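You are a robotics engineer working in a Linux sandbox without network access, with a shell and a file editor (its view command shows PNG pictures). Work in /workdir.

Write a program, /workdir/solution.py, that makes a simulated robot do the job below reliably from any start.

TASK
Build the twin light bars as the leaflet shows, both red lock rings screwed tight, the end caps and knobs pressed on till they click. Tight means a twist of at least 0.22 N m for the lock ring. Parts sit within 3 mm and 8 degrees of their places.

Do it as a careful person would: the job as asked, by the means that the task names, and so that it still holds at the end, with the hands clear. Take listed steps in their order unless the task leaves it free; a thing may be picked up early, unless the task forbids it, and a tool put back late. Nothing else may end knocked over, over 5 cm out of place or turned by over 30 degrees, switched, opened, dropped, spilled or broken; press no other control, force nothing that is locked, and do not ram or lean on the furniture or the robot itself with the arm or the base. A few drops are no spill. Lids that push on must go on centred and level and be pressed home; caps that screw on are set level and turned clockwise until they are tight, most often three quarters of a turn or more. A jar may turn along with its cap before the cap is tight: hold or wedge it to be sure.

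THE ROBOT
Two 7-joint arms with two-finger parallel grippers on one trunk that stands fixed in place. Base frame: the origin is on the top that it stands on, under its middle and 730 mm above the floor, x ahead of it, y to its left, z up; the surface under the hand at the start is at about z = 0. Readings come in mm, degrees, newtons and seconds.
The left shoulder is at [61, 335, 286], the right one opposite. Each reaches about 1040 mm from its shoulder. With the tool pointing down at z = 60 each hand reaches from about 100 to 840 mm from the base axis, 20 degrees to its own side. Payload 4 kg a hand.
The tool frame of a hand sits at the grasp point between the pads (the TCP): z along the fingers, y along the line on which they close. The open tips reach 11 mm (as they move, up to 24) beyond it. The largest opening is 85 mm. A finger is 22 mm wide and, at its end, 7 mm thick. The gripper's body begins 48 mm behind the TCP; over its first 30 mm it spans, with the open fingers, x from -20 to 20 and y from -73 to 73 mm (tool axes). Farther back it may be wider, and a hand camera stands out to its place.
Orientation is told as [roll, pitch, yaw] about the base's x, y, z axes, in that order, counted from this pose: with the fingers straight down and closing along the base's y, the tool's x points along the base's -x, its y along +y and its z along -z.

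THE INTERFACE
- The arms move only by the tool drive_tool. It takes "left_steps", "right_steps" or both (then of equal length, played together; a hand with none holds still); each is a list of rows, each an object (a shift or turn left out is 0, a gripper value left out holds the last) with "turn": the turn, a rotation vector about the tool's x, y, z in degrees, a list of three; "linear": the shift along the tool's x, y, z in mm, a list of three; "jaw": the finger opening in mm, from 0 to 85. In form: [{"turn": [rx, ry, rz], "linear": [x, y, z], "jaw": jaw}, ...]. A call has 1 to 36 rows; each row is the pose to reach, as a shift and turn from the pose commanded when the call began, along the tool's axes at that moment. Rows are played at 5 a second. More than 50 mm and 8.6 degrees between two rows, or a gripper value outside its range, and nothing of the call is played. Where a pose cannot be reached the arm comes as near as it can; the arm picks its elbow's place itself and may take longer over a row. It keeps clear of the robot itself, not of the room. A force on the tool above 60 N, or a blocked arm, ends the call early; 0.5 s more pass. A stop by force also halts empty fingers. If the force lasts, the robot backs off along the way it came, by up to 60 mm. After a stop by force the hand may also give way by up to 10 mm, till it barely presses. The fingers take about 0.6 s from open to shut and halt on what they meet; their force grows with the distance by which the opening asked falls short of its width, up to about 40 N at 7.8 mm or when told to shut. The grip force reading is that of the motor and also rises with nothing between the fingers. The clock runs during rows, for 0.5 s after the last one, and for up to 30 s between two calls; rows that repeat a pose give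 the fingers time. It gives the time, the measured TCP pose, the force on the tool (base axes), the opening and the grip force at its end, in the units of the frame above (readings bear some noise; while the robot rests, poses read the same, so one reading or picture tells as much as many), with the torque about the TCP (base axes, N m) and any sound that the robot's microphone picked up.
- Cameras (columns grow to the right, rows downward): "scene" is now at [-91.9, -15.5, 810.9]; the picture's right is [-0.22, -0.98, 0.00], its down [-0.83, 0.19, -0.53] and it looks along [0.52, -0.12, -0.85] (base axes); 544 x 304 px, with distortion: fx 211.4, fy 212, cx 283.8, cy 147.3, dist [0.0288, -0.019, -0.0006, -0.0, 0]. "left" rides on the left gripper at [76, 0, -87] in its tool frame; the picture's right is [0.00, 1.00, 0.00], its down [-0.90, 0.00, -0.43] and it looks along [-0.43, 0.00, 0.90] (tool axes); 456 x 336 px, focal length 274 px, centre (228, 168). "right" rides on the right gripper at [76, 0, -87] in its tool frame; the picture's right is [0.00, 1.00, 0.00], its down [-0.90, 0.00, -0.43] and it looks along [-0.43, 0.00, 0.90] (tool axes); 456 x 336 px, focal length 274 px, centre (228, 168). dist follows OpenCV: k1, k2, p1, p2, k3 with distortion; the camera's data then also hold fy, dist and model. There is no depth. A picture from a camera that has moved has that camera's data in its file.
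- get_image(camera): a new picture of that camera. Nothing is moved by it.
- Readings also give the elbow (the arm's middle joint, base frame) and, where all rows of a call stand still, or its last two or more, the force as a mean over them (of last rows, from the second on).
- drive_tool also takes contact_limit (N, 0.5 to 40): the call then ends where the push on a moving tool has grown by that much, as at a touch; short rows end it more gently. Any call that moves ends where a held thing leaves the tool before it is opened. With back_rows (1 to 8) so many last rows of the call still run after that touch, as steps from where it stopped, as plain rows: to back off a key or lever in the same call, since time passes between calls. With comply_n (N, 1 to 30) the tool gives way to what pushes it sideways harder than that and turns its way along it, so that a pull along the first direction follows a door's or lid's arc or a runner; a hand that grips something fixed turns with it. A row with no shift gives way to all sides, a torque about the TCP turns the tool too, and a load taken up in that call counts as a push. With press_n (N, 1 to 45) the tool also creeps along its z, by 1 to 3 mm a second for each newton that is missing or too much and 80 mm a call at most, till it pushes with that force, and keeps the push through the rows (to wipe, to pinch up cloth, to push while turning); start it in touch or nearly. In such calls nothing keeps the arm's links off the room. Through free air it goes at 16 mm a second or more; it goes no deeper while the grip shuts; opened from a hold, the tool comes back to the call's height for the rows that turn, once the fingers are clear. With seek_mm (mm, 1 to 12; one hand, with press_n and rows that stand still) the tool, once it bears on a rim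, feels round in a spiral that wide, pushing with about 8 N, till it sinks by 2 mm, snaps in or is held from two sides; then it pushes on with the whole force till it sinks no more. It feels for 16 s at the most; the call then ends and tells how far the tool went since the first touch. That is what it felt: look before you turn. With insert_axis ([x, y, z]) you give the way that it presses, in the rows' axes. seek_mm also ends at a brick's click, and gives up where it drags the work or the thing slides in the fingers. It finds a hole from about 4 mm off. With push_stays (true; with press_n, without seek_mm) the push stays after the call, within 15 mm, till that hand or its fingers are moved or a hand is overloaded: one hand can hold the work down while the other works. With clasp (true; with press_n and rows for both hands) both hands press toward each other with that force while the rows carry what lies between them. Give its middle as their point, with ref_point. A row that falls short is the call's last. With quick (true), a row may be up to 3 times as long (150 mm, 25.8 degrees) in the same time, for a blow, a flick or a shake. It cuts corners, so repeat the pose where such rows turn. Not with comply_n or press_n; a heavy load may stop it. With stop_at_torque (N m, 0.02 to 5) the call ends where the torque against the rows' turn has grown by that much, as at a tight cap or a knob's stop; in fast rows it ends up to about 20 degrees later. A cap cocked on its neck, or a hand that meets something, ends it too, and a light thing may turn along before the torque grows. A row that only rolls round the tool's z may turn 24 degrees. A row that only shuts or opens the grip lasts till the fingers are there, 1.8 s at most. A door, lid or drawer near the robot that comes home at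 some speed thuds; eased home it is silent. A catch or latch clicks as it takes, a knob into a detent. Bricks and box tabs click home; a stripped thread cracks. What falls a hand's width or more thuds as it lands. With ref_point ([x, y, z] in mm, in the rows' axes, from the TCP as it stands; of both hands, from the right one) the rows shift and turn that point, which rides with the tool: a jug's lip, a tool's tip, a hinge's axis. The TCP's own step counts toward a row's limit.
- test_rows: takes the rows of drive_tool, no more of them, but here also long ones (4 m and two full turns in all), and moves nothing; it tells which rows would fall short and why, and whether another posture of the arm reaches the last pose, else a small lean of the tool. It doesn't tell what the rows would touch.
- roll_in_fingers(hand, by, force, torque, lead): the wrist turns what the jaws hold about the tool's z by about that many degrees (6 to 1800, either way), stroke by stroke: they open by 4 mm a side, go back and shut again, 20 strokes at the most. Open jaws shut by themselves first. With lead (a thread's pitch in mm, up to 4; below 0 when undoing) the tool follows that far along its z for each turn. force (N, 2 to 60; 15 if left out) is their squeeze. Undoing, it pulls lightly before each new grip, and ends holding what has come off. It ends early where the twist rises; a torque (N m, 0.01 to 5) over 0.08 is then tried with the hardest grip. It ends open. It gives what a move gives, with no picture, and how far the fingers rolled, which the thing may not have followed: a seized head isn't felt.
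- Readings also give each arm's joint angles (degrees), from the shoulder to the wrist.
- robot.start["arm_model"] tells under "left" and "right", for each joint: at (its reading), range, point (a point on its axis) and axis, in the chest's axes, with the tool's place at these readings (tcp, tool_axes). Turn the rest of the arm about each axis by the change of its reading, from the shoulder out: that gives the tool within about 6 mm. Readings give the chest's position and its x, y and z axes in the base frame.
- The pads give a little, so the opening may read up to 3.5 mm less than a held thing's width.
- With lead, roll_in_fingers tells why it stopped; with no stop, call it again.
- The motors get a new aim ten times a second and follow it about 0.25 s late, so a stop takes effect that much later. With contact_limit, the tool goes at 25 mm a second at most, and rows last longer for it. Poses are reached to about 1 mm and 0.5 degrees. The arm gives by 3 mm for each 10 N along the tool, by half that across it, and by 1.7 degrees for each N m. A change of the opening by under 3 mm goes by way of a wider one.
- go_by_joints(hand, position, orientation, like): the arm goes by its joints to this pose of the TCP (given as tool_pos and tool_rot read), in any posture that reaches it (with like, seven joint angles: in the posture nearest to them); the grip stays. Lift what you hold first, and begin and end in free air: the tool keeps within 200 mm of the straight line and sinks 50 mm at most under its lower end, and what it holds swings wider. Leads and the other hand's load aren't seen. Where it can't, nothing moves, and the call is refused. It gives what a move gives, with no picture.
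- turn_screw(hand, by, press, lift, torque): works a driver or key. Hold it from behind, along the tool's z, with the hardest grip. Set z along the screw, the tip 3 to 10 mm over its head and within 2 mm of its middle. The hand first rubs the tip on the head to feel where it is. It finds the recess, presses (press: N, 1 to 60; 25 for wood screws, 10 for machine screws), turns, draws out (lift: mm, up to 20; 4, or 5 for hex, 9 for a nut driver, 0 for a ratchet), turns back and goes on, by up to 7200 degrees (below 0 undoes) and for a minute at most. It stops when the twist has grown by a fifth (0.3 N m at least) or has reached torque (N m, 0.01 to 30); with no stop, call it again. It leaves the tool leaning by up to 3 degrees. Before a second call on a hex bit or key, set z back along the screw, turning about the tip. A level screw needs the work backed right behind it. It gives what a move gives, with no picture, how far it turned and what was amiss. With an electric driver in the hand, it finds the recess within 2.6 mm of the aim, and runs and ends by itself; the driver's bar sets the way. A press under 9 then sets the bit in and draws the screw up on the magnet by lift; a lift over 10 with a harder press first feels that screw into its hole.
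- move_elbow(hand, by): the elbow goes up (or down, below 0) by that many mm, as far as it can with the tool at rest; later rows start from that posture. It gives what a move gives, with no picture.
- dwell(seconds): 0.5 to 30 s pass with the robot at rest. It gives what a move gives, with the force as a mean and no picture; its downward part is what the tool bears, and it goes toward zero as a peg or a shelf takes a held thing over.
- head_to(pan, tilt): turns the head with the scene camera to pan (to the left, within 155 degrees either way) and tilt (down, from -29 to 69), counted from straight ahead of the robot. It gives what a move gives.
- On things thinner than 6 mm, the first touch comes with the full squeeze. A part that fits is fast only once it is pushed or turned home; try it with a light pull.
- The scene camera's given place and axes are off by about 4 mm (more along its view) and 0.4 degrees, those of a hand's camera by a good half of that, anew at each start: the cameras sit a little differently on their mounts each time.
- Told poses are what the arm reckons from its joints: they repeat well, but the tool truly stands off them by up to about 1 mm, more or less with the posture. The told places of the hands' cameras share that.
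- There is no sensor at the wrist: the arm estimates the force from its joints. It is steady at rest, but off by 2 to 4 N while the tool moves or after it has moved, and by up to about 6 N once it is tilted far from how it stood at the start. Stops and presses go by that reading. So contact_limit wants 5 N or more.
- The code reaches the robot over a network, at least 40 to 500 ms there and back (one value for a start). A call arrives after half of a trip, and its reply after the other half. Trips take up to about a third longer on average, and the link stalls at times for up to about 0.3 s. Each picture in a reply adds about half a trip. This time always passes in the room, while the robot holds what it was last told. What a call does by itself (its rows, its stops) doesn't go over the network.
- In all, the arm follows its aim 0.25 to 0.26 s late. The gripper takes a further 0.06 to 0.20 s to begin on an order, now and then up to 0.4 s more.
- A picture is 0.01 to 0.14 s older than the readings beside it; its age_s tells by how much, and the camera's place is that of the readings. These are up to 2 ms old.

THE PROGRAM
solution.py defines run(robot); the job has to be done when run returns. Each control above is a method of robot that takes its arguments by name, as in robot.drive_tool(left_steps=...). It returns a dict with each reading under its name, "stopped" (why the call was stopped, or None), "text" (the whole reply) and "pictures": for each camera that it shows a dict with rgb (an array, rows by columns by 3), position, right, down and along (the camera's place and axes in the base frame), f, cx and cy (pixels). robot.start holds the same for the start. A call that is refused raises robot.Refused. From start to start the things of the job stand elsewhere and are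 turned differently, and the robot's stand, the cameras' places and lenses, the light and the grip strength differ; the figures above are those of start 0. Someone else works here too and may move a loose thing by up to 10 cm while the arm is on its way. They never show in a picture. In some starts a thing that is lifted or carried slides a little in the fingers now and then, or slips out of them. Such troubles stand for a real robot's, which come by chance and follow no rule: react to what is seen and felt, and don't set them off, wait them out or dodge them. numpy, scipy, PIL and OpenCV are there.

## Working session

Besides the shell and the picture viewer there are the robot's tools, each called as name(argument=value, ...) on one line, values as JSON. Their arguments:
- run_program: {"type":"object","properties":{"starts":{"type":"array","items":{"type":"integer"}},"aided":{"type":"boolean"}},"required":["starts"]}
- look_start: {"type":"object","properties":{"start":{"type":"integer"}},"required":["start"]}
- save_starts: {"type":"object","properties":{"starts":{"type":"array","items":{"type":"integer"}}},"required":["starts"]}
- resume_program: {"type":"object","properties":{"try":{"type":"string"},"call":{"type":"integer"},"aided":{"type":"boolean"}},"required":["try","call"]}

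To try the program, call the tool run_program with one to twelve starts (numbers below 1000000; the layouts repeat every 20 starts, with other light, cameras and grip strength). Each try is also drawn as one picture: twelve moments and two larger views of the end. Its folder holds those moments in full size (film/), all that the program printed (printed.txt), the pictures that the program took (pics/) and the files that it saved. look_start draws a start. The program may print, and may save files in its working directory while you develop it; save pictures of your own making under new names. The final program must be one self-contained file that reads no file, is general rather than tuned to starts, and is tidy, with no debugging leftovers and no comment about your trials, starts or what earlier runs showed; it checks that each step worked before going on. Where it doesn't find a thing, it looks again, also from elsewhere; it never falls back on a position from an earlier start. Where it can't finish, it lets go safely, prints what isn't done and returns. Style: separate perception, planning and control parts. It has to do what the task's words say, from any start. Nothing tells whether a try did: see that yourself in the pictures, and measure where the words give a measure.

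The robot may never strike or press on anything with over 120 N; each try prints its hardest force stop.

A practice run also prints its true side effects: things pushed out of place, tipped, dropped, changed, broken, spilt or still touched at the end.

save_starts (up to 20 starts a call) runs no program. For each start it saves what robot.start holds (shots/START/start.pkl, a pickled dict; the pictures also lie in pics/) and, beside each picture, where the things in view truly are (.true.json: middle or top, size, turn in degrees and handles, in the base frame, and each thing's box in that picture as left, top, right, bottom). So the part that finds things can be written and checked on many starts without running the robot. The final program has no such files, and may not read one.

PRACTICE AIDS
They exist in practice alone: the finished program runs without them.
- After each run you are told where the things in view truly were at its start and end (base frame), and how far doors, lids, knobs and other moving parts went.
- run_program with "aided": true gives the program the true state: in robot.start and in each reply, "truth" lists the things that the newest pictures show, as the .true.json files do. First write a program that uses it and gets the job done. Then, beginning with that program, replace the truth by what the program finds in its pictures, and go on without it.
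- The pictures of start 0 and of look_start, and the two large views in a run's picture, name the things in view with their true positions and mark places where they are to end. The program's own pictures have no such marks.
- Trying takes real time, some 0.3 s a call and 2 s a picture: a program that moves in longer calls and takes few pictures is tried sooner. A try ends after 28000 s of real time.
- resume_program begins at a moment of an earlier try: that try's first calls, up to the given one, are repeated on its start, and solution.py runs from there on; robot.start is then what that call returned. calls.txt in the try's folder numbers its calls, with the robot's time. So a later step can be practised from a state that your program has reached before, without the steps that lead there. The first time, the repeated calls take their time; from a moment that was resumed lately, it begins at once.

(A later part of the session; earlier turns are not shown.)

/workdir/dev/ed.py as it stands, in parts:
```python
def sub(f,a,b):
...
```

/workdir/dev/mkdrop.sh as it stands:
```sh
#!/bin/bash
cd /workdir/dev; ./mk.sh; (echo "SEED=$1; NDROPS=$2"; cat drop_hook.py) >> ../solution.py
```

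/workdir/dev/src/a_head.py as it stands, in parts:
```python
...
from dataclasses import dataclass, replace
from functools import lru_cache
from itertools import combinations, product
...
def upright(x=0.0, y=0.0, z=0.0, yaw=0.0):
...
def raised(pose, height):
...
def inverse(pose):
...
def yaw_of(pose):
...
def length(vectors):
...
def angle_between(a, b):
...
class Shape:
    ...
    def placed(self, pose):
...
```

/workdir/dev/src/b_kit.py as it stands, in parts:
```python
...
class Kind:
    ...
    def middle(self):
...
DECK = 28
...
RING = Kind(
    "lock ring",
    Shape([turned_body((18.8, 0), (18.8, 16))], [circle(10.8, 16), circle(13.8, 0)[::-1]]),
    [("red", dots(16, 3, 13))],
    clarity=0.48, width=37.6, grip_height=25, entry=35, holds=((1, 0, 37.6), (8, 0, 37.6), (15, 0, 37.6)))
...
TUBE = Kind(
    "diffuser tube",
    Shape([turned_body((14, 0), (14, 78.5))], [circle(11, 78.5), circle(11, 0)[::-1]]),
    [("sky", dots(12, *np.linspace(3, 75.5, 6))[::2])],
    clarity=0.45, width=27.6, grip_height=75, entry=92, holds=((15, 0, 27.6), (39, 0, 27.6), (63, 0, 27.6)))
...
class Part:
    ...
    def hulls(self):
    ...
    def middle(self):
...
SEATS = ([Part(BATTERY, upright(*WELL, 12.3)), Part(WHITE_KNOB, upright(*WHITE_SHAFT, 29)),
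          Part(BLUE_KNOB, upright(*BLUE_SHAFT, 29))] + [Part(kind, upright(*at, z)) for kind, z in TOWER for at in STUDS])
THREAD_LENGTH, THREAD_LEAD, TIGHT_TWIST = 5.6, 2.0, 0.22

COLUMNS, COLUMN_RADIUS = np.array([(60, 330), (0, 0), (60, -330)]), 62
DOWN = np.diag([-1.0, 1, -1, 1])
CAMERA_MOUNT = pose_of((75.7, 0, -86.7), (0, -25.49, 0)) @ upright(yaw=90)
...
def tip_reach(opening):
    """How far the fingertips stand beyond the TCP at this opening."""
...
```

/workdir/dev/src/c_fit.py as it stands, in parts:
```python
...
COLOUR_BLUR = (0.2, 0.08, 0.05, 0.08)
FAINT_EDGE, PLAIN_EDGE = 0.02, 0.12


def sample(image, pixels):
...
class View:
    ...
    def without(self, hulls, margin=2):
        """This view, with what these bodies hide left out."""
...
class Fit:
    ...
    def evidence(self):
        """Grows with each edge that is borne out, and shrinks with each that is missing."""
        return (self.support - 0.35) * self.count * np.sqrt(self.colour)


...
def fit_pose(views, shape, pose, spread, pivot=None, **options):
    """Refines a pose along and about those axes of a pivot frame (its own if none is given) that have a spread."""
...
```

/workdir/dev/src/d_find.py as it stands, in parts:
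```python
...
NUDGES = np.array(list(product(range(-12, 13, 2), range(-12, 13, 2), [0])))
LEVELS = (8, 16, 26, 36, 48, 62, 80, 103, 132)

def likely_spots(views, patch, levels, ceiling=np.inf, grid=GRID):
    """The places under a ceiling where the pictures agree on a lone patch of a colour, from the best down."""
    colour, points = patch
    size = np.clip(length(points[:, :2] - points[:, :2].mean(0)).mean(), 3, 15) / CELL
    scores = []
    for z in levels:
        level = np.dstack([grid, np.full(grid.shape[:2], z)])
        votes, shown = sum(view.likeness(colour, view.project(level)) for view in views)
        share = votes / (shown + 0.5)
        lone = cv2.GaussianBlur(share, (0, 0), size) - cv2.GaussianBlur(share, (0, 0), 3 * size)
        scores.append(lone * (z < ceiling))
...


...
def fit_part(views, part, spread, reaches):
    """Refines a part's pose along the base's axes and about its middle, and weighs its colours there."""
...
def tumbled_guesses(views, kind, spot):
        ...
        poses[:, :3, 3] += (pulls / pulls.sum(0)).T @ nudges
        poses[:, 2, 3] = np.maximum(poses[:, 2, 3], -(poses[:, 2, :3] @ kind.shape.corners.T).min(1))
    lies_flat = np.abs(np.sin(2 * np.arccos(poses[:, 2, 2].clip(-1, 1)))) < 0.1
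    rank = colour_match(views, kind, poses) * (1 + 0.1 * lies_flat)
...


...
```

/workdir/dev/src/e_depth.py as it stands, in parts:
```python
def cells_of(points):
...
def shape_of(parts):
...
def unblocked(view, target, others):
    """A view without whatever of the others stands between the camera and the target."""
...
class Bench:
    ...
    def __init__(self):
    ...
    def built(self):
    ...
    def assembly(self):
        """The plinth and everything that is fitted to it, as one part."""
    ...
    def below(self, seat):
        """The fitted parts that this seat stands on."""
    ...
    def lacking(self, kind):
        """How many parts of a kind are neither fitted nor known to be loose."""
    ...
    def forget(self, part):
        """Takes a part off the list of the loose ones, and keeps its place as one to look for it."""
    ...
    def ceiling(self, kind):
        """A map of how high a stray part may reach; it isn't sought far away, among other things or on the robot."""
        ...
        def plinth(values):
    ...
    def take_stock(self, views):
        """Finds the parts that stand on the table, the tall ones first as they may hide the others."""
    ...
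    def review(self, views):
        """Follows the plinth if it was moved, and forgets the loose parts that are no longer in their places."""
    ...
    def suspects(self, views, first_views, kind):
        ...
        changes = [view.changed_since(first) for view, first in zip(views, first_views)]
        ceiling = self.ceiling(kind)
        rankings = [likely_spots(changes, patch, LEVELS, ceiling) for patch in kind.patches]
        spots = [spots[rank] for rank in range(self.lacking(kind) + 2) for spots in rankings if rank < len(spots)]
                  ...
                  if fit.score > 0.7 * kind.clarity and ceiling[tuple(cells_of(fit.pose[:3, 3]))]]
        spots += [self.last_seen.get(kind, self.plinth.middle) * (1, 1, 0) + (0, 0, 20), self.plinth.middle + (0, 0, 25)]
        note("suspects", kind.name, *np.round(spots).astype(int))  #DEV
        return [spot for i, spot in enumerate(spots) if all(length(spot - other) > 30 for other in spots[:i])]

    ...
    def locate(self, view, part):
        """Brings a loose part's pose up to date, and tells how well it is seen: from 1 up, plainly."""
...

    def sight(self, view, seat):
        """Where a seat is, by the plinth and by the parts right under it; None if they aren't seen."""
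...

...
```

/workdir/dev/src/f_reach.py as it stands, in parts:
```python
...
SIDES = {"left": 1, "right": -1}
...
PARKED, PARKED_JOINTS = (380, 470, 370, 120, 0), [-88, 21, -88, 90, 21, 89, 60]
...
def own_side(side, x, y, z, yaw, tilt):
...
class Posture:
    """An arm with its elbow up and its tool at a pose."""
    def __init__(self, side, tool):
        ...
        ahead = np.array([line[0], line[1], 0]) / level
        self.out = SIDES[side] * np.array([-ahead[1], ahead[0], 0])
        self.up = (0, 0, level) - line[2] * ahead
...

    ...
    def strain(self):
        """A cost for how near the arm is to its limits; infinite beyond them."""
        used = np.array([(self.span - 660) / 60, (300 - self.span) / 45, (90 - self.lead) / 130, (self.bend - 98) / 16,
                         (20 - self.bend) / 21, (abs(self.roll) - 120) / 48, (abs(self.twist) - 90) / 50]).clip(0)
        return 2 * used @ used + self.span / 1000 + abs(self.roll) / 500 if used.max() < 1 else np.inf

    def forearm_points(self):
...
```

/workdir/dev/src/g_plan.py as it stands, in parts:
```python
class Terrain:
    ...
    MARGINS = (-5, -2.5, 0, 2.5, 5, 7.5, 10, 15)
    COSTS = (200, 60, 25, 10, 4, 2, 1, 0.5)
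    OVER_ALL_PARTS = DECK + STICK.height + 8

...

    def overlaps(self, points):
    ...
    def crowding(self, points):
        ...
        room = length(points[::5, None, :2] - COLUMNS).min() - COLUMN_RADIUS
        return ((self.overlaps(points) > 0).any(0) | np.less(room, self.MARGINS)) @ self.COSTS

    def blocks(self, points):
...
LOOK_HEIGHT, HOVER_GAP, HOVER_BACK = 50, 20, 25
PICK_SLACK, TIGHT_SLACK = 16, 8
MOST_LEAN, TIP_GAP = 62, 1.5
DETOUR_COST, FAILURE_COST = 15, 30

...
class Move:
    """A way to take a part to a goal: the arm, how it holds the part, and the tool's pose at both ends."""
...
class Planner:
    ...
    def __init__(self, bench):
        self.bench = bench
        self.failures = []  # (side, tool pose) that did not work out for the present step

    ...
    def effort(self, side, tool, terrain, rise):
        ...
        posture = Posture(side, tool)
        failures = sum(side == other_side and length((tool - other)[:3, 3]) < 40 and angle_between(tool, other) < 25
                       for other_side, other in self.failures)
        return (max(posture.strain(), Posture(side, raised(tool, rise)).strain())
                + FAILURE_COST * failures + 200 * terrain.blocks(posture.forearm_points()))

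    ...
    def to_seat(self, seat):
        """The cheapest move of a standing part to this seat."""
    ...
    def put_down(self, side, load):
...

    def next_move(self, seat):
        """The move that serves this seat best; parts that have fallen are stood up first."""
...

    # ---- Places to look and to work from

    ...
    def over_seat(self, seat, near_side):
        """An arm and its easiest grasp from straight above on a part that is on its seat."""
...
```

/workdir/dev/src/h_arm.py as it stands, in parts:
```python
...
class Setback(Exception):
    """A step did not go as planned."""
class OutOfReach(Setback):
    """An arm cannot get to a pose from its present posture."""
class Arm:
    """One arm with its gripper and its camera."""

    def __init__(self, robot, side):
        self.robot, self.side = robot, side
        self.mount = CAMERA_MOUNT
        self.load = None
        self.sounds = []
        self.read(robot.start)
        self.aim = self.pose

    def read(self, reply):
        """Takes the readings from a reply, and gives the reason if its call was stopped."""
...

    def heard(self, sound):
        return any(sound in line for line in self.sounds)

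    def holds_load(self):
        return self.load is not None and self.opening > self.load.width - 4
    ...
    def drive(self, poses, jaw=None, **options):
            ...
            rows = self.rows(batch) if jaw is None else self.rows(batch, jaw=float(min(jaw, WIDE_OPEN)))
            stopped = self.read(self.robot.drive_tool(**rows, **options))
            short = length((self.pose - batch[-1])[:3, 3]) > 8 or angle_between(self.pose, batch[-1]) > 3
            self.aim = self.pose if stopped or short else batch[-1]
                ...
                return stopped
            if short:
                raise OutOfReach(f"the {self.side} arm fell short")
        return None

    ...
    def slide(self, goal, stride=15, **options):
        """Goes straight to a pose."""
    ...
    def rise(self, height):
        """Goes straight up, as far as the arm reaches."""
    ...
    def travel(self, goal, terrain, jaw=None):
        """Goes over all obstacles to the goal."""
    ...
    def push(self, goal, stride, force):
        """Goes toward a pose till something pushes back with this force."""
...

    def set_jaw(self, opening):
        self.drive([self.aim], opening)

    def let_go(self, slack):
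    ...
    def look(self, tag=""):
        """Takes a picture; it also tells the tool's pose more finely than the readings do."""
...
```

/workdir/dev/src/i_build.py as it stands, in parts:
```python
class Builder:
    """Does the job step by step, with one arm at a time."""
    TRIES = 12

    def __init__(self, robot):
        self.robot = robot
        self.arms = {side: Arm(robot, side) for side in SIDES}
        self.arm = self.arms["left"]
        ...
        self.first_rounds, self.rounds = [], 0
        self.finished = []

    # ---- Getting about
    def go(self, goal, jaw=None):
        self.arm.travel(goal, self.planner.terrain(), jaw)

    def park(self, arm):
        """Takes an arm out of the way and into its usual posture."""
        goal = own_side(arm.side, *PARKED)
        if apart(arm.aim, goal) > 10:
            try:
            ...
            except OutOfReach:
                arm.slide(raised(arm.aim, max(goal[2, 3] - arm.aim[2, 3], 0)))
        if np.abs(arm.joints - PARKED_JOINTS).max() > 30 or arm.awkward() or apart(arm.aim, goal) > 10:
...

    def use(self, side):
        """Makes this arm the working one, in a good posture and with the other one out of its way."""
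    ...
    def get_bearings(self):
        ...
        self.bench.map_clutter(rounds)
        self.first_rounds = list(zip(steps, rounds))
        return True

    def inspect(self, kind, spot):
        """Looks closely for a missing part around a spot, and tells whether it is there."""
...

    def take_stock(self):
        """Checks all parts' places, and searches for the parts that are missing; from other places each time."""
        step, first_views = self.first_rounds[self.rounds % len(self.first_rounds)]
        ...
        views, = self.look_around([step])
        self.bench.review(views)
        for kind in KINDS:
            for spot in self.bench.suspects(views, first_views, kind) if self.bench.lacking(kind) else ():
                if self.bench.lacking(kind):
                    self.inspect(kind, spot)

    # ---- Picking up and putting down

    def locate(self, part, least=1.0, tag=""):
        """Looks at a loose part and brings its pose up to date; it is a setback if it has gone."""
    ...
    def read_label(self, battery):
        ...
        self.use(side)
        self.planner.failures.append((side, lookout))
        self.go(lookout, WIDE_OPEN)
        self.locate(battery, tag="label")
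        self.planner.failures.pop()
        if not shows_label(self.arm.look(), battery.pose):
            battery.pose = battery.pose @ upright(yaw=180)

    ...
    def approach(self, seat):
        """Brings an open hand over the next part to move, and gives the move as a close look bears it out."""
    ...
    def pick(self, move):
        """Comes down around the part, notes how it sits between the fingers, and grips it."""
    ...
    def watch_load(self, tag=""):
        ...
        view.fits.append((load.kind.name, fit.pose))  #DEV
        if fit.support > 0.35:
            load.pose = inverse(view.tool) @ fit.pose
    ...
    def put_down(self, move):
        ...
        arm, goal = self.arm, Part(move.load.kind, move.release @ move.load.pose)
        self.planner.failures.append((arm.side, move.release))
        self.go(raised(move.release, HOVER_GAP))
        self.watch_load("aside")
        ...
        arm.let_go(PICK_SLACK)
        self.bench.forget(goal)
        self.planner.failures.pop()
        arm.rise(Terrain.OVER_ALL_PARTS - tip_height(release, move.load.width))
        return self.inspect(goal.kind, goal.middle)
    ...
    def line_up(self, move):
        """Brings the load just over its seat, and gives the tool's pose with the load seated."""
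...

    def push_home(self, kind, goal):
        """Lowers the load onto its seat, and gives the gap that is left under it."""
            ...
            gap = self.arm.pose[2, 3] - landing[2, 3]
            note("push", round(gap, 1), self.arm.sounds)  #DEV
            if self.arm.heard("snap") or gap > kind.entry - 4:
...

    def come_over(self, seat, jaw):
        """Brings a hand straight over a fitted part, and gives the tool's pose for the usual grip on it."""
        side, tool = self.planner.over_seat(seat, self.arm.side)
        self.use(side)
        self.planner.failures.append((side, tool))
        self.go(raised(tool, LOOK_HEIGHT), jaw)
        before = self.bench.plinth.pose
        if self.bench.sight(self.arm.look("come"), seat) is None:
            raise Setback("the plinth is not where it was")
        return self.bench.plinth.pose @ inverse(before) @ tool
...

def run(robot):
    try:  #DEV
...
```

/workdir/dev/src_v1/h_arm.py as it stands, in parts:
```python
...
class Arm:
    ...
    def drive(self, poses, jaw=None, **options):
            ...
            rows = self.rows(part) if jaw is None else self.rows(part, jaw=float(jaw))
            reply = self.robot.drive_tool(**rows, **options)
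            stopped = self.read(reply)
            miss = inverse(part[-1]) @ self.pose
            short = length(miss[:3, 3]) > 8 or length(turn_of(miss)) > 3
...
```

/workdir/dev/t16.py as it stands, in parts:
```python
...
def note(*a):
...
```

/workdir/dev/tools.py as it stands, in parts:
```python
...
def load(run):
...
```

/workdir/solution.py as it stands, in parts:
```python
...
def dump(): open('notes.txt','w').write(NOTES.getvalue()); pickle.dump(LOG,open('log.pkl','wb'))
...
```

View /tmp/a.png

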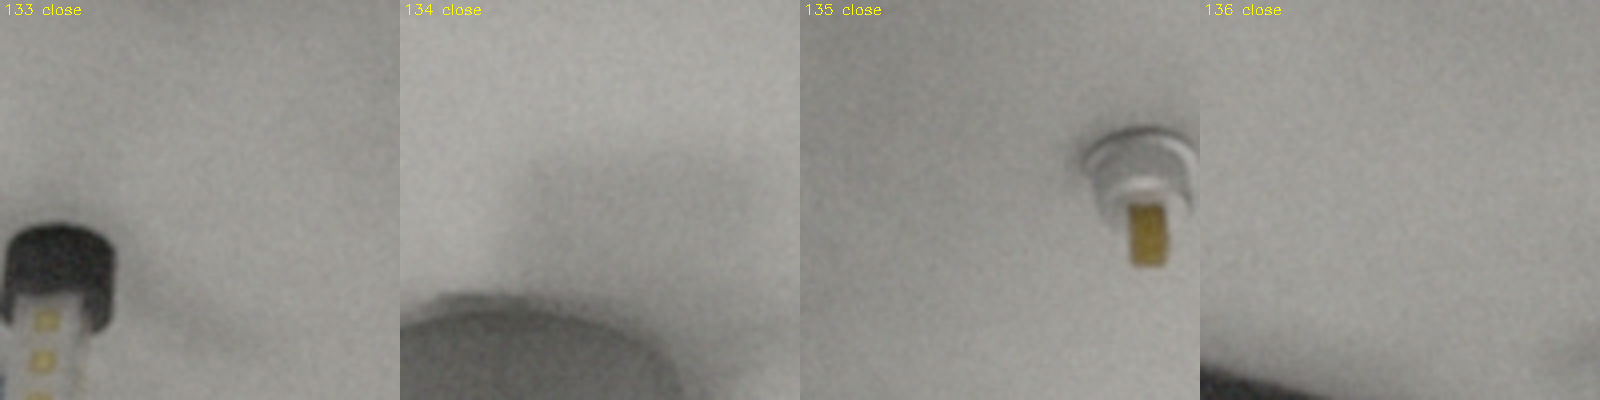

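```bash
cd /workdir/dev; python3 - <<'E'
from ed import sub
f='d_find.py'
sub(f,'''        poses[:, 2, 3] = np.maximum(poses[:, 2, 3], -(poses[:, 2, :3] @ kind.shape.corners.T).min(1))
''','''        lowest = poses[:, 2, 3] + (poses[:, 2, :3] @ kind.shape.corners.T).min(1)
        gap = lowest - DECK * (lowest > DECK - 8)
        poses[:, 2, 3] -= gap * (gap < 12)
''')
sub(f,"LEVELS = (8, 16, 26, 36, 48, 62, 80, 103, 132)","LEVELS = (8, 16, 26, 36, 48, 62, 80, 103, 132, 160, 185, 210, 235, 260)")
sub(f,'''    scores = []
    for z in levels:
''','''    levels, scores = [z for z in levels if z < np.max(ceiling)] or levels[:1], []
    for z in levels:
''')
f='e_depth.py'
sub(f,'''        spots += [self.last_seen.get(kind, self.plinth.middle) * (1, 1, 0) + (0, 0, 20), self.plinth.middle + (0, 0, 25)]
''','''        for spot in (self.last_seen.get(kind, self.plinth.middle), self.plinth.middle):
            spots.append(np.append(spot[:2], max(ceiling[tuple(cells_of(spot))] - kind.height, 10)))
''')
sub(f,'''        ceiling = self.ceiling(kind)
''','''        ceiling = self.ceiling(kind)
''')
s=open('src/'+f).read()
a=s.index('    def sight(self'); 
s=s[:a]+'''    def follow_plinth(self, view):
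        """Brings the plinth's pose up to date, and tells whether it is seen."""
        view = unblocked(view, self.plinth, self.loose)
        fit = fit_pose([view], self.assembly().kind.shape, self.plinth.pose, (3, 3, 0, 0, 0, 1))
        note("plinth", fit.pose[:2, 3] - self.plinth.pose[:2, 3], round(yaw_of(fit.pose), 2), round(fit.support, 2))  #DEV
        view.fits.append(("plinth", fit.pose))  #DEV
        if fit.support > LEAST_SUPPORT:
            self.plinth.pose = fit.pose
        return fit.support > LEAST_SUPPORT

    def sight(self, view, seat):
        """Where a seat is, by the plinth and by the parts right under it; None if they aren't seen."""
        if not self.follow_plinth(view):
            return None
        if not self.below(seat):
            return self.plinth.pose @ seat.pose
        fit = fit_pose([unblocked(view, self.plinth, self.loose)], shape_of(self.below(seat)[-2:]), self.plinth.pose,
                       (1, 1, 0, 0, 0, 0), reaches=(3, 2, 1.5, 1.5))
        note("tower", fit.pose[:2, 3] - self.plinth.pose[:2, 3], round(fit.support, 2))  #DEV
        view.fits += [(p.kind.name, fit.pose @ p.pose) for p in self.below(seat)[-2:]]  #DEV
        return fit.pose @ seat.pose if fit.support > LEAST_SUPPORT else None

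    def check_seat(self, view, seat):
        """Lists a part as fitted or not by whether it is seen on its seat, and gives the gap under it."""
        kind, place = seat.kind, self.plinth.pose @ seat.pose
        best = max((fit_part([view], Part(kind, raised(place, gap)), (0.3, 0.3, 3, 0, 0, 0), (4, 3, 2, 2, 1.5))
                    for gap in (0, 5, 10)), key=lambda fit: fit.support)
        note("seated", kind.name, best.pose[:3, 3] - place[:3, 3], round(best.colour, 2), round(best.support, 2))  #DEV
        view.fits.append((kind.name, best.pose))  #DEV
        seen = best.support > LEAST_SUPPORT and best.score > 0.6 * kind.clarity
        gap = best.pose[2, 3] - place[2, 3] if seen else np.inf
        if seat in self.fitted:
            self.fitted.remove(seat)
            self.forget(Part(kind, place))
        if gap < SEATED + (THREAD_LENGTH if kind is RING else kind.entry * kind.clicks):
            self.fitted.append(seat)
        return gap
'''
open('src/'+f,'w').write(s)
sub('c_fit.py','FAINT_EDGE, PLAIN_EDGE = 0.02, 0.12\n','FAINT_EDGE, PLAIN_EDGE = 0.02, 0.12\nLEAST_SUPPORT = 0.35\n')
sub('c_fit.py','(self.support - 0.35)','(self.support - LEAST_SUPPORT)')
sub('b_kit.py','THREAD_LENGTH, THREAD_LEAD, TIGHT_TWIST = 5.6, 2.0, 0.22\n','THREAD_LENGTH, THREAD_LEAD, TIGHT_TWIST = 5.6, 2.0, 0.22\nSEATED = 3\n')
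f='f_reach.py'
sub(f,'''        self.out = SIDES''','''        self.bearing = np.degrees(np.arccos(ahead[0]))
        self.out = SIDES''')
sub(f,'''(abs(self.twist) - 90) / 50]).clip(0)''','''(abs(self.twist) - 90) / 50,
                         (self.bearing - 95) / 30]).clip(0)''')
f='g_plan.py'
sub(f,"COSTS = (200, 60, 25, 10, 4, 2, 1, 0.5)","COSTS = np.array([np.inf, 100, 42, 18, 8, 3.5, 1.5, 0.5])")
sub(f,"return ((self.overlaps(points) > 0).any(0) | np.less(room, self.MARGINS)) @ self.COSTS","return self.COSTS[(self.overlaps(points) > 0).any(0) | np.less(room, self.MARGINS)].max(initial=0)")
sub(f,"self.failures = []  # (side, tool pose) that did not work out for the present step","self.tried = []  # (side, tool pose) that the present step has used without getting done")
sub(f,'''        failures = sum(side == other_side and length((tool - other)[:3, 3]) < 40 and angle_between(tool, other) < 25
                       for other_side, other in self.failures)
        return (max(posture.strain(), Posture(side, raised(tool, rise)).strain())
                + FAILURE_COST * failures + 200 * terrain.blocks(posture.forearm_points()))''','''        if terrain.blocks(posture.forearm_points()):
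            return np.inf
        tries = sum(side == other_side and length((tool - other)[:3, 3]) < 60 and angle_between(tool, other) < 25
                    for other_side, other in self.tried)
        return max(posture.strain(), Posture(side, raised(tool, rise)).strain()) + RETRY_COST * tries''')
sub(f,"DETOUR_COST, FAILURE_COST","DETOUR_COST, RETRY_COST")
s=open('src/'+f).read()
a=s.index('    def next_move'); b=s.index('    # ---- Places to look')
s=s[:a]+'''    def first_aside(self, parts):
        """The move that sets aside the first of these parts that can be taken."""
        return next((move for move in map(self.set_aside, parts) if move.side), Move())

    def next_move(self, seat):
        """The move that serves this seat best. Fallen parts are stood up first, and parts in the way are set aside."""
        loose = self.bench.loose
        wanted = [part for part in loose if part.kind is seat.kind]
        move = self.first_aside(sorted((part for part in loose if not part.stands), key=lambda part: -part.middle[2]))
        if move.side:
            return move
        move = self.to_seat(seat)
        for detour in map(self.set_aside, wanted) if move.cost > 3 * DETOUR_COST else ():
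            move = min(move, replace(detour, cost=detour.cost + 2 * DETOUR_COST), key=lambda move: move.cost)
        if move.side or not wanted:
            return move
        gaps = {part: min(length(part.middle - other.middle) for other in wanted) for part in loose}
        return self.first_aside(sorted((part for part in loose if 0 < gaps[part] < 130), key=gaps.get))

'''+s[b:]
open('src/'+f,'w').write(s)

f='h_arm.py'
sub(f,'''    def __init__(self, robot, side):
        self.robot, self.side = robot, side
        self.mount = CAMERA_MOUNT
        self.load = None
        self.sounds = []
''','''    def __init__(self, robot, side, sounds):
        self.robot, self.side, self.sounds = robot, side, sounds
        self.mount = CAMERA_MOUNT
        self.load = None
''')
sub(f,'''    def heard(self, sound):
        return any(sound in line for line in self.sounds)

''','')
sub(f,'''            stopped = self.read(self.robot.drive_tool(**rows, **options))
''','''            reply = self.robot.drive_tool(**rows, **options)
            stopped = self.read(reply)
''')
sub(f,'''            if short:
                raise OutOfReach(f"the {self.side} arm fell short")
''','''            if short and "out of reach" in reply["text"]:
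                raise OutOfReach(f"the {self.side} arm fell short")
            if short:
                raise Setback(f"the {self.side} arm was held back")
''')
f='i_build.py'
sub(f,"TRIES = 12","TRIES = 20")
sub(f,'''        self.arms = {side: Arm(robot, side) for side in SIDES}''','''        self.sounds = []
        self.arms = {side: Arm(robot, side, self.sounds) for side in SIDES}''')
sub(f,'''        self.arm.travel(goal, self.planner.terrain(), jaw)
''','''        """Takes the working hand to a pose; where its arm meets a limit, once more from the usual posture."""
        terrain = self.planner.terrain()
        self.planner.tried.append((self.arm.side, goal))
        try:
            self.arm.travel(goal, terrain, jaw)
        except OutOfReach:
            self.park(self.arm)
            self.arm.travel(goal, terrain, jaw)
        self.planner.tried.pop()
''')
sub(f,'''        goal = own_side(arm.side, *PARKED)
''','''        goal = raised(own_side(arm.side, *PARKED), arm.load.kind.height if arm.load else 0)
''')
sub(f,"arm.slide(raised(arm.aim, max(goal[2, 3] - arm.aim[2, 3], 0)))","arm.rise(max(goal[2, 3] - arm.aim[2, 3], 0))")
sub(f,'''    def take_stock(self):
''','''    def take_stock(self, seat):
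''')
sub(f,'''        self.bench.review(views)
''','''        self.bench.review(views)
        if seat in self.bench.fitted or self.bench.lacking(seat.kind):
            self.come_over(seat, seat.kind.width + PICK_SLACK)
            self.bench.check_seat(self.arm.look("seat"), seat)
''')
sub(f,'''                    self.inspect(kind, spot)

''','''                    self.inspect(kind, spot)
        for view in first_views:
            view.cache.clear()

''') if 0 else 0
sub(f,'''        self.planner.failures.append((side, lookout))
''','')
sub(f,'''        self.locate(battery, tag="label")
        self.planner.failures.pop()
''','''        self.locate(battery, tag="label")
''')
sub(f,'''        self.planner.failures.append((arm.side, move.release))
''','')
sub(f,'''        self.bench.forget(goal)
        self.planner.failures.pop()
''','''        self.bench.forget(goal)
''')
sub(f,'''        self.planner.failures.append((side, tool))
''','')
s=open('src/'+f).read().replace('planner.failures','planner.tried').replace('fit.support > 0.35','fit.support > LEAST_SUPPORT').replace('self.arm.sounds)','self.sounds)')
a=s.index('    def push_home'); b=s.index('def run(')
s=s[:a]+'''    def clicked(self):
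        """Whether a catch has been heard to take in this step, and not to let go since."""
        heard = " ".join(self.sounds)
        return heard.rfind("snap") > heard.rfind("pop")

    def push_home(self, kind, goal):
        """Lowers the load onto its seat, and tells whether it has gone in."""
        landing = raised(goal, THREAD_LENGTH if kind is RING else 0)
        for force in (8, 14) if kind.clicks else (8,):
            self.arm.push(raised(landing, -12), 2.8 if kind is TUBE else 1.5, force)
            gap = self.arm.pose[2, 3] - landing[2, 3]
            note("push", round(gap, 1), self.sounds)  #DEV
            if self.clicked() or gap > kind.entry - 4:
                break
        return self.clicked() or gap < (SEATED if kind is RING else kind.entry / 2)

    def insert(self, move):
        """Puts the load on its seat; where it catches on the way in, tries again a little to the side."""
        arm, kind = self.arm, move.seat.kind
        for x, y, yaw in ((0, 0, 0), (0, 0, 0), (0.9, 0, 4), (-0.9, 0, -4), (0, 0.9, -4), (0, -0.9, 4)):
            goal = self.line_up(move) @ arm.load.pose @ upright(x, y, 0, yaw) @ inverse(arm.load.pose)
            arm.slide(raised(goal, kind.entry + 3))
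            if self.push_home(kind, goal):
                break
        else:
            raise Setback(f"the {kind.name} does not go onto its seat")
        arm.let_go(TIGHT_SLACK)
        self.bench.fitted.append(move.seat)
        arm.rise(LOOK_HEIGHT)

    def come_over(self, seat, jaw):
        """Brings a hand straight over a seat, and gives the tool's pose for the usual grip on the part there."""
        side, tool = self.planner.over_seat(seat, self.arm.side)
        self.use(side)
        self.go(raised(tool, LOOK_HEIGHT), jaw)
        before = self.bench.plinth.pose
        self.bench.follow_plinth(self.arm.look("come"))
        return self.bench.plinth.pose @ inverse(before) @ tool

    def press(self, seat, tool):
        """Presses a knob or a cap home with the shut fingertips."""
        on_top = raised(tool, seat.kind.height + tip_reach(0) - seat.kind.grip_height)
        self.arm.set_jaw(0)
        self.arm.slide(raised(on_top, seat.kind.entry + 3), 6)
        for force in (10, 20):
            if not self.clicked():
                self.arm.push(raised(on_top, -12), 1.5, force)
                note("press", round(self.arm.pose[2, 3] - on_top[2, 3], 1), self.sounds)  #DEV
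        self.arm.rise(LOOK_HEIGHT - seat.kind.height)
        self.arm.set_jaw(seat.kind.width + TIGHT_SLACK)

    def tighten(self, tool):
        """Screws a lock ring down till it takes well over the twist asked for."""
        self.arm.slide(raised(tool, THREAD_LENGTH - 1), 5, contact_limit=12)
        for _ in range(4):
            stopped = self.arm.roll(1.6 * TIGHT_TWIST)
            note("roll", self.arm.reply["fingers rolled"], self.arm.pose[:3, 3] - tool[:3, 3])  #DEV
            if stopped or self.arm.pose[2, 3] < tool[2, 3] - SEATED:
                break
        self.arm.rise(LOOK_HEIGHT)
        if "torque asked for" not in str(stopped):
            raise Setback("the lock ring has not come tight")

    def make_fast(self, seat):
        """Makes sure that a part is on its seat, and screws or presses it home if it is of that sort."""
        tool = self.come_over(seat, seat.kind.width + TIGHT_SLACK)
        self.bench.check_seat(self.arm.look("seat"), seat)
        if seat not in self.bench.fitted:
            raise Setback(f"the {seat.kind.name} is not on its seat")
        self.planner.tried.append((self.arm.side, tool))
        if seat.kind is RING:
            self.tighten(tool)
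        elif seat.kind.clicks:
            self.press(seat, tool)

    def advance(self, seat):
        """Makes the next move toward filling a seat, and tells whether its part is fitted and fast."""
        fast = False
        if seat not in self.bench.fitted:
            move = self.approach(seat)
            self.pick(move)
            if move.seat is None:
                if not self.put_down(move):
                    raise Setback(f"the {move.part.kind.name} has not stayed where it was put")
                return False
            self.insert(move)
            fast = self.clicked() if seat.kind.clicks else seat.kind is not RING
        if not fast:
            self.make_fast(seat)
        if self.bench.check_seat(self.arm.look("seat"), seat) > SEATED:
            raise Setback(f"the {seat.kind.name} is not down on its seat")
        return True

    # ---- The whole job

    def free_hand(self):
        """Sets down what the working hand holds, or lifts the empty hand clear."""
        arm = self.arm
        if arm.holds_load():
            move = self.planner.put_down(arm.side, arm.load)
            if move.side is None:
                raise Setback(f"there is no room for the {arm.load.kind.name}")
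            self.put_down(move)
        else:
            if arm.load:
                self.bench.forget(arm.load.placed(arm.pose))
                arm.let_go(TIGHT_SLACK)
            arm.rise(np.clip(340 - arm.aim[2, 3], 0, 2 * LOOK_HEIGHT))

    def persist(self, step, recover=None):
        """Repeats a step till it tells that it is done; after a setback, frees the hand and recovers first."""
        troubled = False
        self.planner.tried.clear()
        self.sounds.clear()
        for _ in range(self.TRIES):
            try:
                if troubled:
                    self.free_hand()
                if troubled and recover:
                    recover()
                troubled = False
                if step():
                    return True
            except (Setback, self.robot.Refused) as setback:
                print(f"Setback: {setback}.")
                note("SETBACK", setback)  #DEV
                troubled = True
        return False

    def withdraw(self):
        self.free_hand()
        self.park(self.arm)
        return True

    def build(self):
        """Does the job as far as it can, and gives the seats that are left."""
        left = list(SEATS)
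        if self.persist(self.get_bearings):
            while left and self.persist(partial(self.advance, left[0]), partial(self.take_stock, left[0])):
                left.pop(0)
                if left: note("STEP", left[0].kind.name, self.arm.reply["clock"])  #DEV
        self.persist(self.withdraw)
        return left


def run(robot):
    try:  #DEV
        left = Builder(robot).build()
    finally: dump()  #DEV
    print(f"Not done: {', '.join(seat.kind.name for seat in left)}." if left else "The twin light bars are built.")
'''
s=s.replace("        self.finished = []\n","")
s=s.replace('''        self.first_rounds = list(zip(steps, rounds))
''','''        self.first_rounds = list(zip(steps, rounds))
        note("STEP", "battery pack", self.arm.reply["clock"])  #DEV
''')
open('src/'+f,'w').write(s)
sub('a_head.py','import lru_cache','import lru_cache, partial')
# one picture serves both the plinth and the seat
sub(f,'''    def come_over(self, seat, jaw):
        """Brings a hand straight over a seat, and gives the tool's pose for the usual grip on the part there."""''','''    def come_over(self, seat):
        """Looks at a seat from straight above, and gives the tool's pose for the usual grip on the part there."""''')
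sub(f,'''        self.go(raised(tool, LOOK_HEIGHT), jaw)
        before = self.bench.plinth.pose
        self.bench.follow_plinth(self.arm.look("come"))
''','''        self.go(raised(tool, LOOK_HEIGHT), seat.kind.width + TIGHT_SLACK)
        view, before = self.arm.look("come"), self.bench.plinth.pose
        self.bench.follow_plinth(view.without(seat.placed(before).hulls(), 6))
        self.bench.check_seat(view, seat)
''')
sub(f,'''        tool = self.come_over(seat, seat.kind.width + TIGHT_SLACK)
        self.bench.check_seat(self.arm.look("seat"), seat)
''','''        tool = self.come_over(seat)
''')
sub(f,'''            self.come_over(seat, seat.kind.width + PICK_SLACK)
            self.bench.check_seat(self.arm.look("seat"), seat)
''','''            self.come_over(seat)
''')
E
./mk.sh; python3 -m pyflakes ../solution.py 2>&1 | head; grep -h seated ../runs/02[01]*/notes.txt | tr -d '[]' | awk '{print $5}' | sort -n | tail -8 | tr '\n' ' '; grep -h -B30 seated ../runs/02[01]*/notes.txt | tr -d '[]' | awk '/STEP/{k=$3$4} /seated/{s=$7*sqrt($6); if(!(k in m)||s<m[k])m[k]=s; if($5>g[k])g[k]=$5} END{for(k in m)print k,m[k],g[k]}'; python3 t16.py 021_start4 | cut -c5-150 | grep "195"
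```

```text
1907 ../solution.py
python3.13: No module named pyflakes
1.3 1.4 1.5 1.6 1.6 1.6 1.8 2. endcap 0.527885 0.1
blueknob 0.588693 1.3
diffusertube 0.652917 1.4
lightstick 0.426633 0.7
batterypack 0.531315 1.3
footadapter 0.547569 1.8
whiteknob 0.711516 1.1
lockring 0.492046 2.
start4 87 white knob [195. -22.   8.] True 1 s: 6.7 3.4 | [201. -22.  10.] lean 89 0.49 0.73 overlap 0.0 0.41
start4 104 white knob [195. -22.   8.] True 1 s: 6.2 2.9 | [201. -22.  10.] lean 88 0.48 0.74 overlap 0.0 0.41
start4 132 white knob [195. -22.   8.] True 1 s: 5.7 -7.9 | [201. -22.  10.] lean 88 0.49 0.72 overlap 0.0 0.42
start4 158 white knob [195. -22.   8.] True 1 s: 4.7 -7.4 | [201. -22.  10.] lean 89 0.49 0.72 overlap 0.0 0.42
start4 178 white knob [195. -22.   8.] True 1 s: 10.3 -7.6 | [201. -22.  10.] lean 89 0.5 0.72 overlap 0.0 0.43
start4 195 white knob [195. -22.   8.] False 3 s: 3 overlap 0.0 0.05 | -0.0 -16.7 | [233. -26.  11.] lean 0 0.02 0.22 overlap 0.0 0.01 | -0.0 -8.4
start4 220 white knob [195. -22.   8.] True 1 s: 6.5 -8.0 | [201. -22.  10.] lean 89 0.45 0.75 overlap 0.0 0.39
start4 252 white knob [195. -22.   8.] True 1 s: 5.7 1.8 | [201. -22.  10.] lean 89 0.48 0.72 overlap 0.0 0.4
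start4 277 white knob [195. -22.   8.] True 1 s: 6.0 -6.8 | [200. -22.  10.] lean 88 0.53 0.69 overlap 0.0 0.44
```

```bash
cd /workdir/dev; python3 - <<'E'
from ed import sub
sub('b_kit.py','SEATED = 3\n','SEATED = 3.5\n')
sub('h_arm.py','''    def set_jaw(self''','''    def roll(self, torque):
        """Screws on what is between the fingers for a while, and gives the reason if that was stopped."""
        stopped = self.read(self.robot.roll_in_fingers(hand=self.side, by=1500, force=25, torque=torque, lead=THREAD_LEAD))
        self.aim = self.pose
        return stopped

    def set_jaw(self''')
sub('e_depth.py','''        ceiling = self.ceiling(kind)
''','''        ceiling = self.ceiling(kind)
''')
E
cat > lint.py <<'E'
import ast,builtins,sys,re,collections
src=open('/workdir/solution.py').read(); t=ast.parse(src)
defs=set(dir(builtins)); attrs=set(); used=collections.Counter()
for n in ast.walk(t):
    if isinstance(n,(ast.FunctionDef,ast.ClassDef)): defs.add(n.name); attrs.add(n.name)
    if isinstance(n,ast.Name) and isinstance(n.ctx,ast.Store): defs.add(n.id); attrs.add(n.id)
    if isinstance(n,ast.arg): defs.add(n.arg)
    if isinstance(n,ast.alias): defs.add((n.asname or n.name).split('.')[0])
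    if isinstance(n,ast.ExceptHandler) and n.name: defs.add(n.name)
    if isinstance(n,ast.Attribute) and isinstance(n.ctx,ast.Store): attrs.add(n.attr)
for n in ast.walk(t):
    if isinstance(n,ast.Name) and isinstance(n.ctx,ast.Load):
        used[n.id]+=1
        if n.id not in defs: print('undefined',n.id,n.lineno)
    if isinstance(n,ast.Attribute) and isinstance(n.ctx,ast.Load):
        used[n.attr]+=1
        o=ast.unparse(n.value).split('.')[-1]
        if o in('self','arm','bench','planner','kind','move','load','part','seat','view','fit','terrain') and n.attr not in attrs: print('no attr',o,n.attr,n.lineno)
print('unused:',sorted(d for d in (defs|attrs)-set(dir(builtins)) if not used[d] and not d.startswith('_') and d!='run'))
print('long:',[i+1 for i,l in enumerate(src.splitlines()) if len(l)>120 and '#DEV' not in l])
E
echo "python3 lint.py" >> mk.sh; ./mkdrop.sh 1 4
```

```text
1913 ../solution.py
unused: ['plan', 'time']
long: [327, 573, 1131, 1314, 1316, 1321, 1505, 1911, 1913]
```

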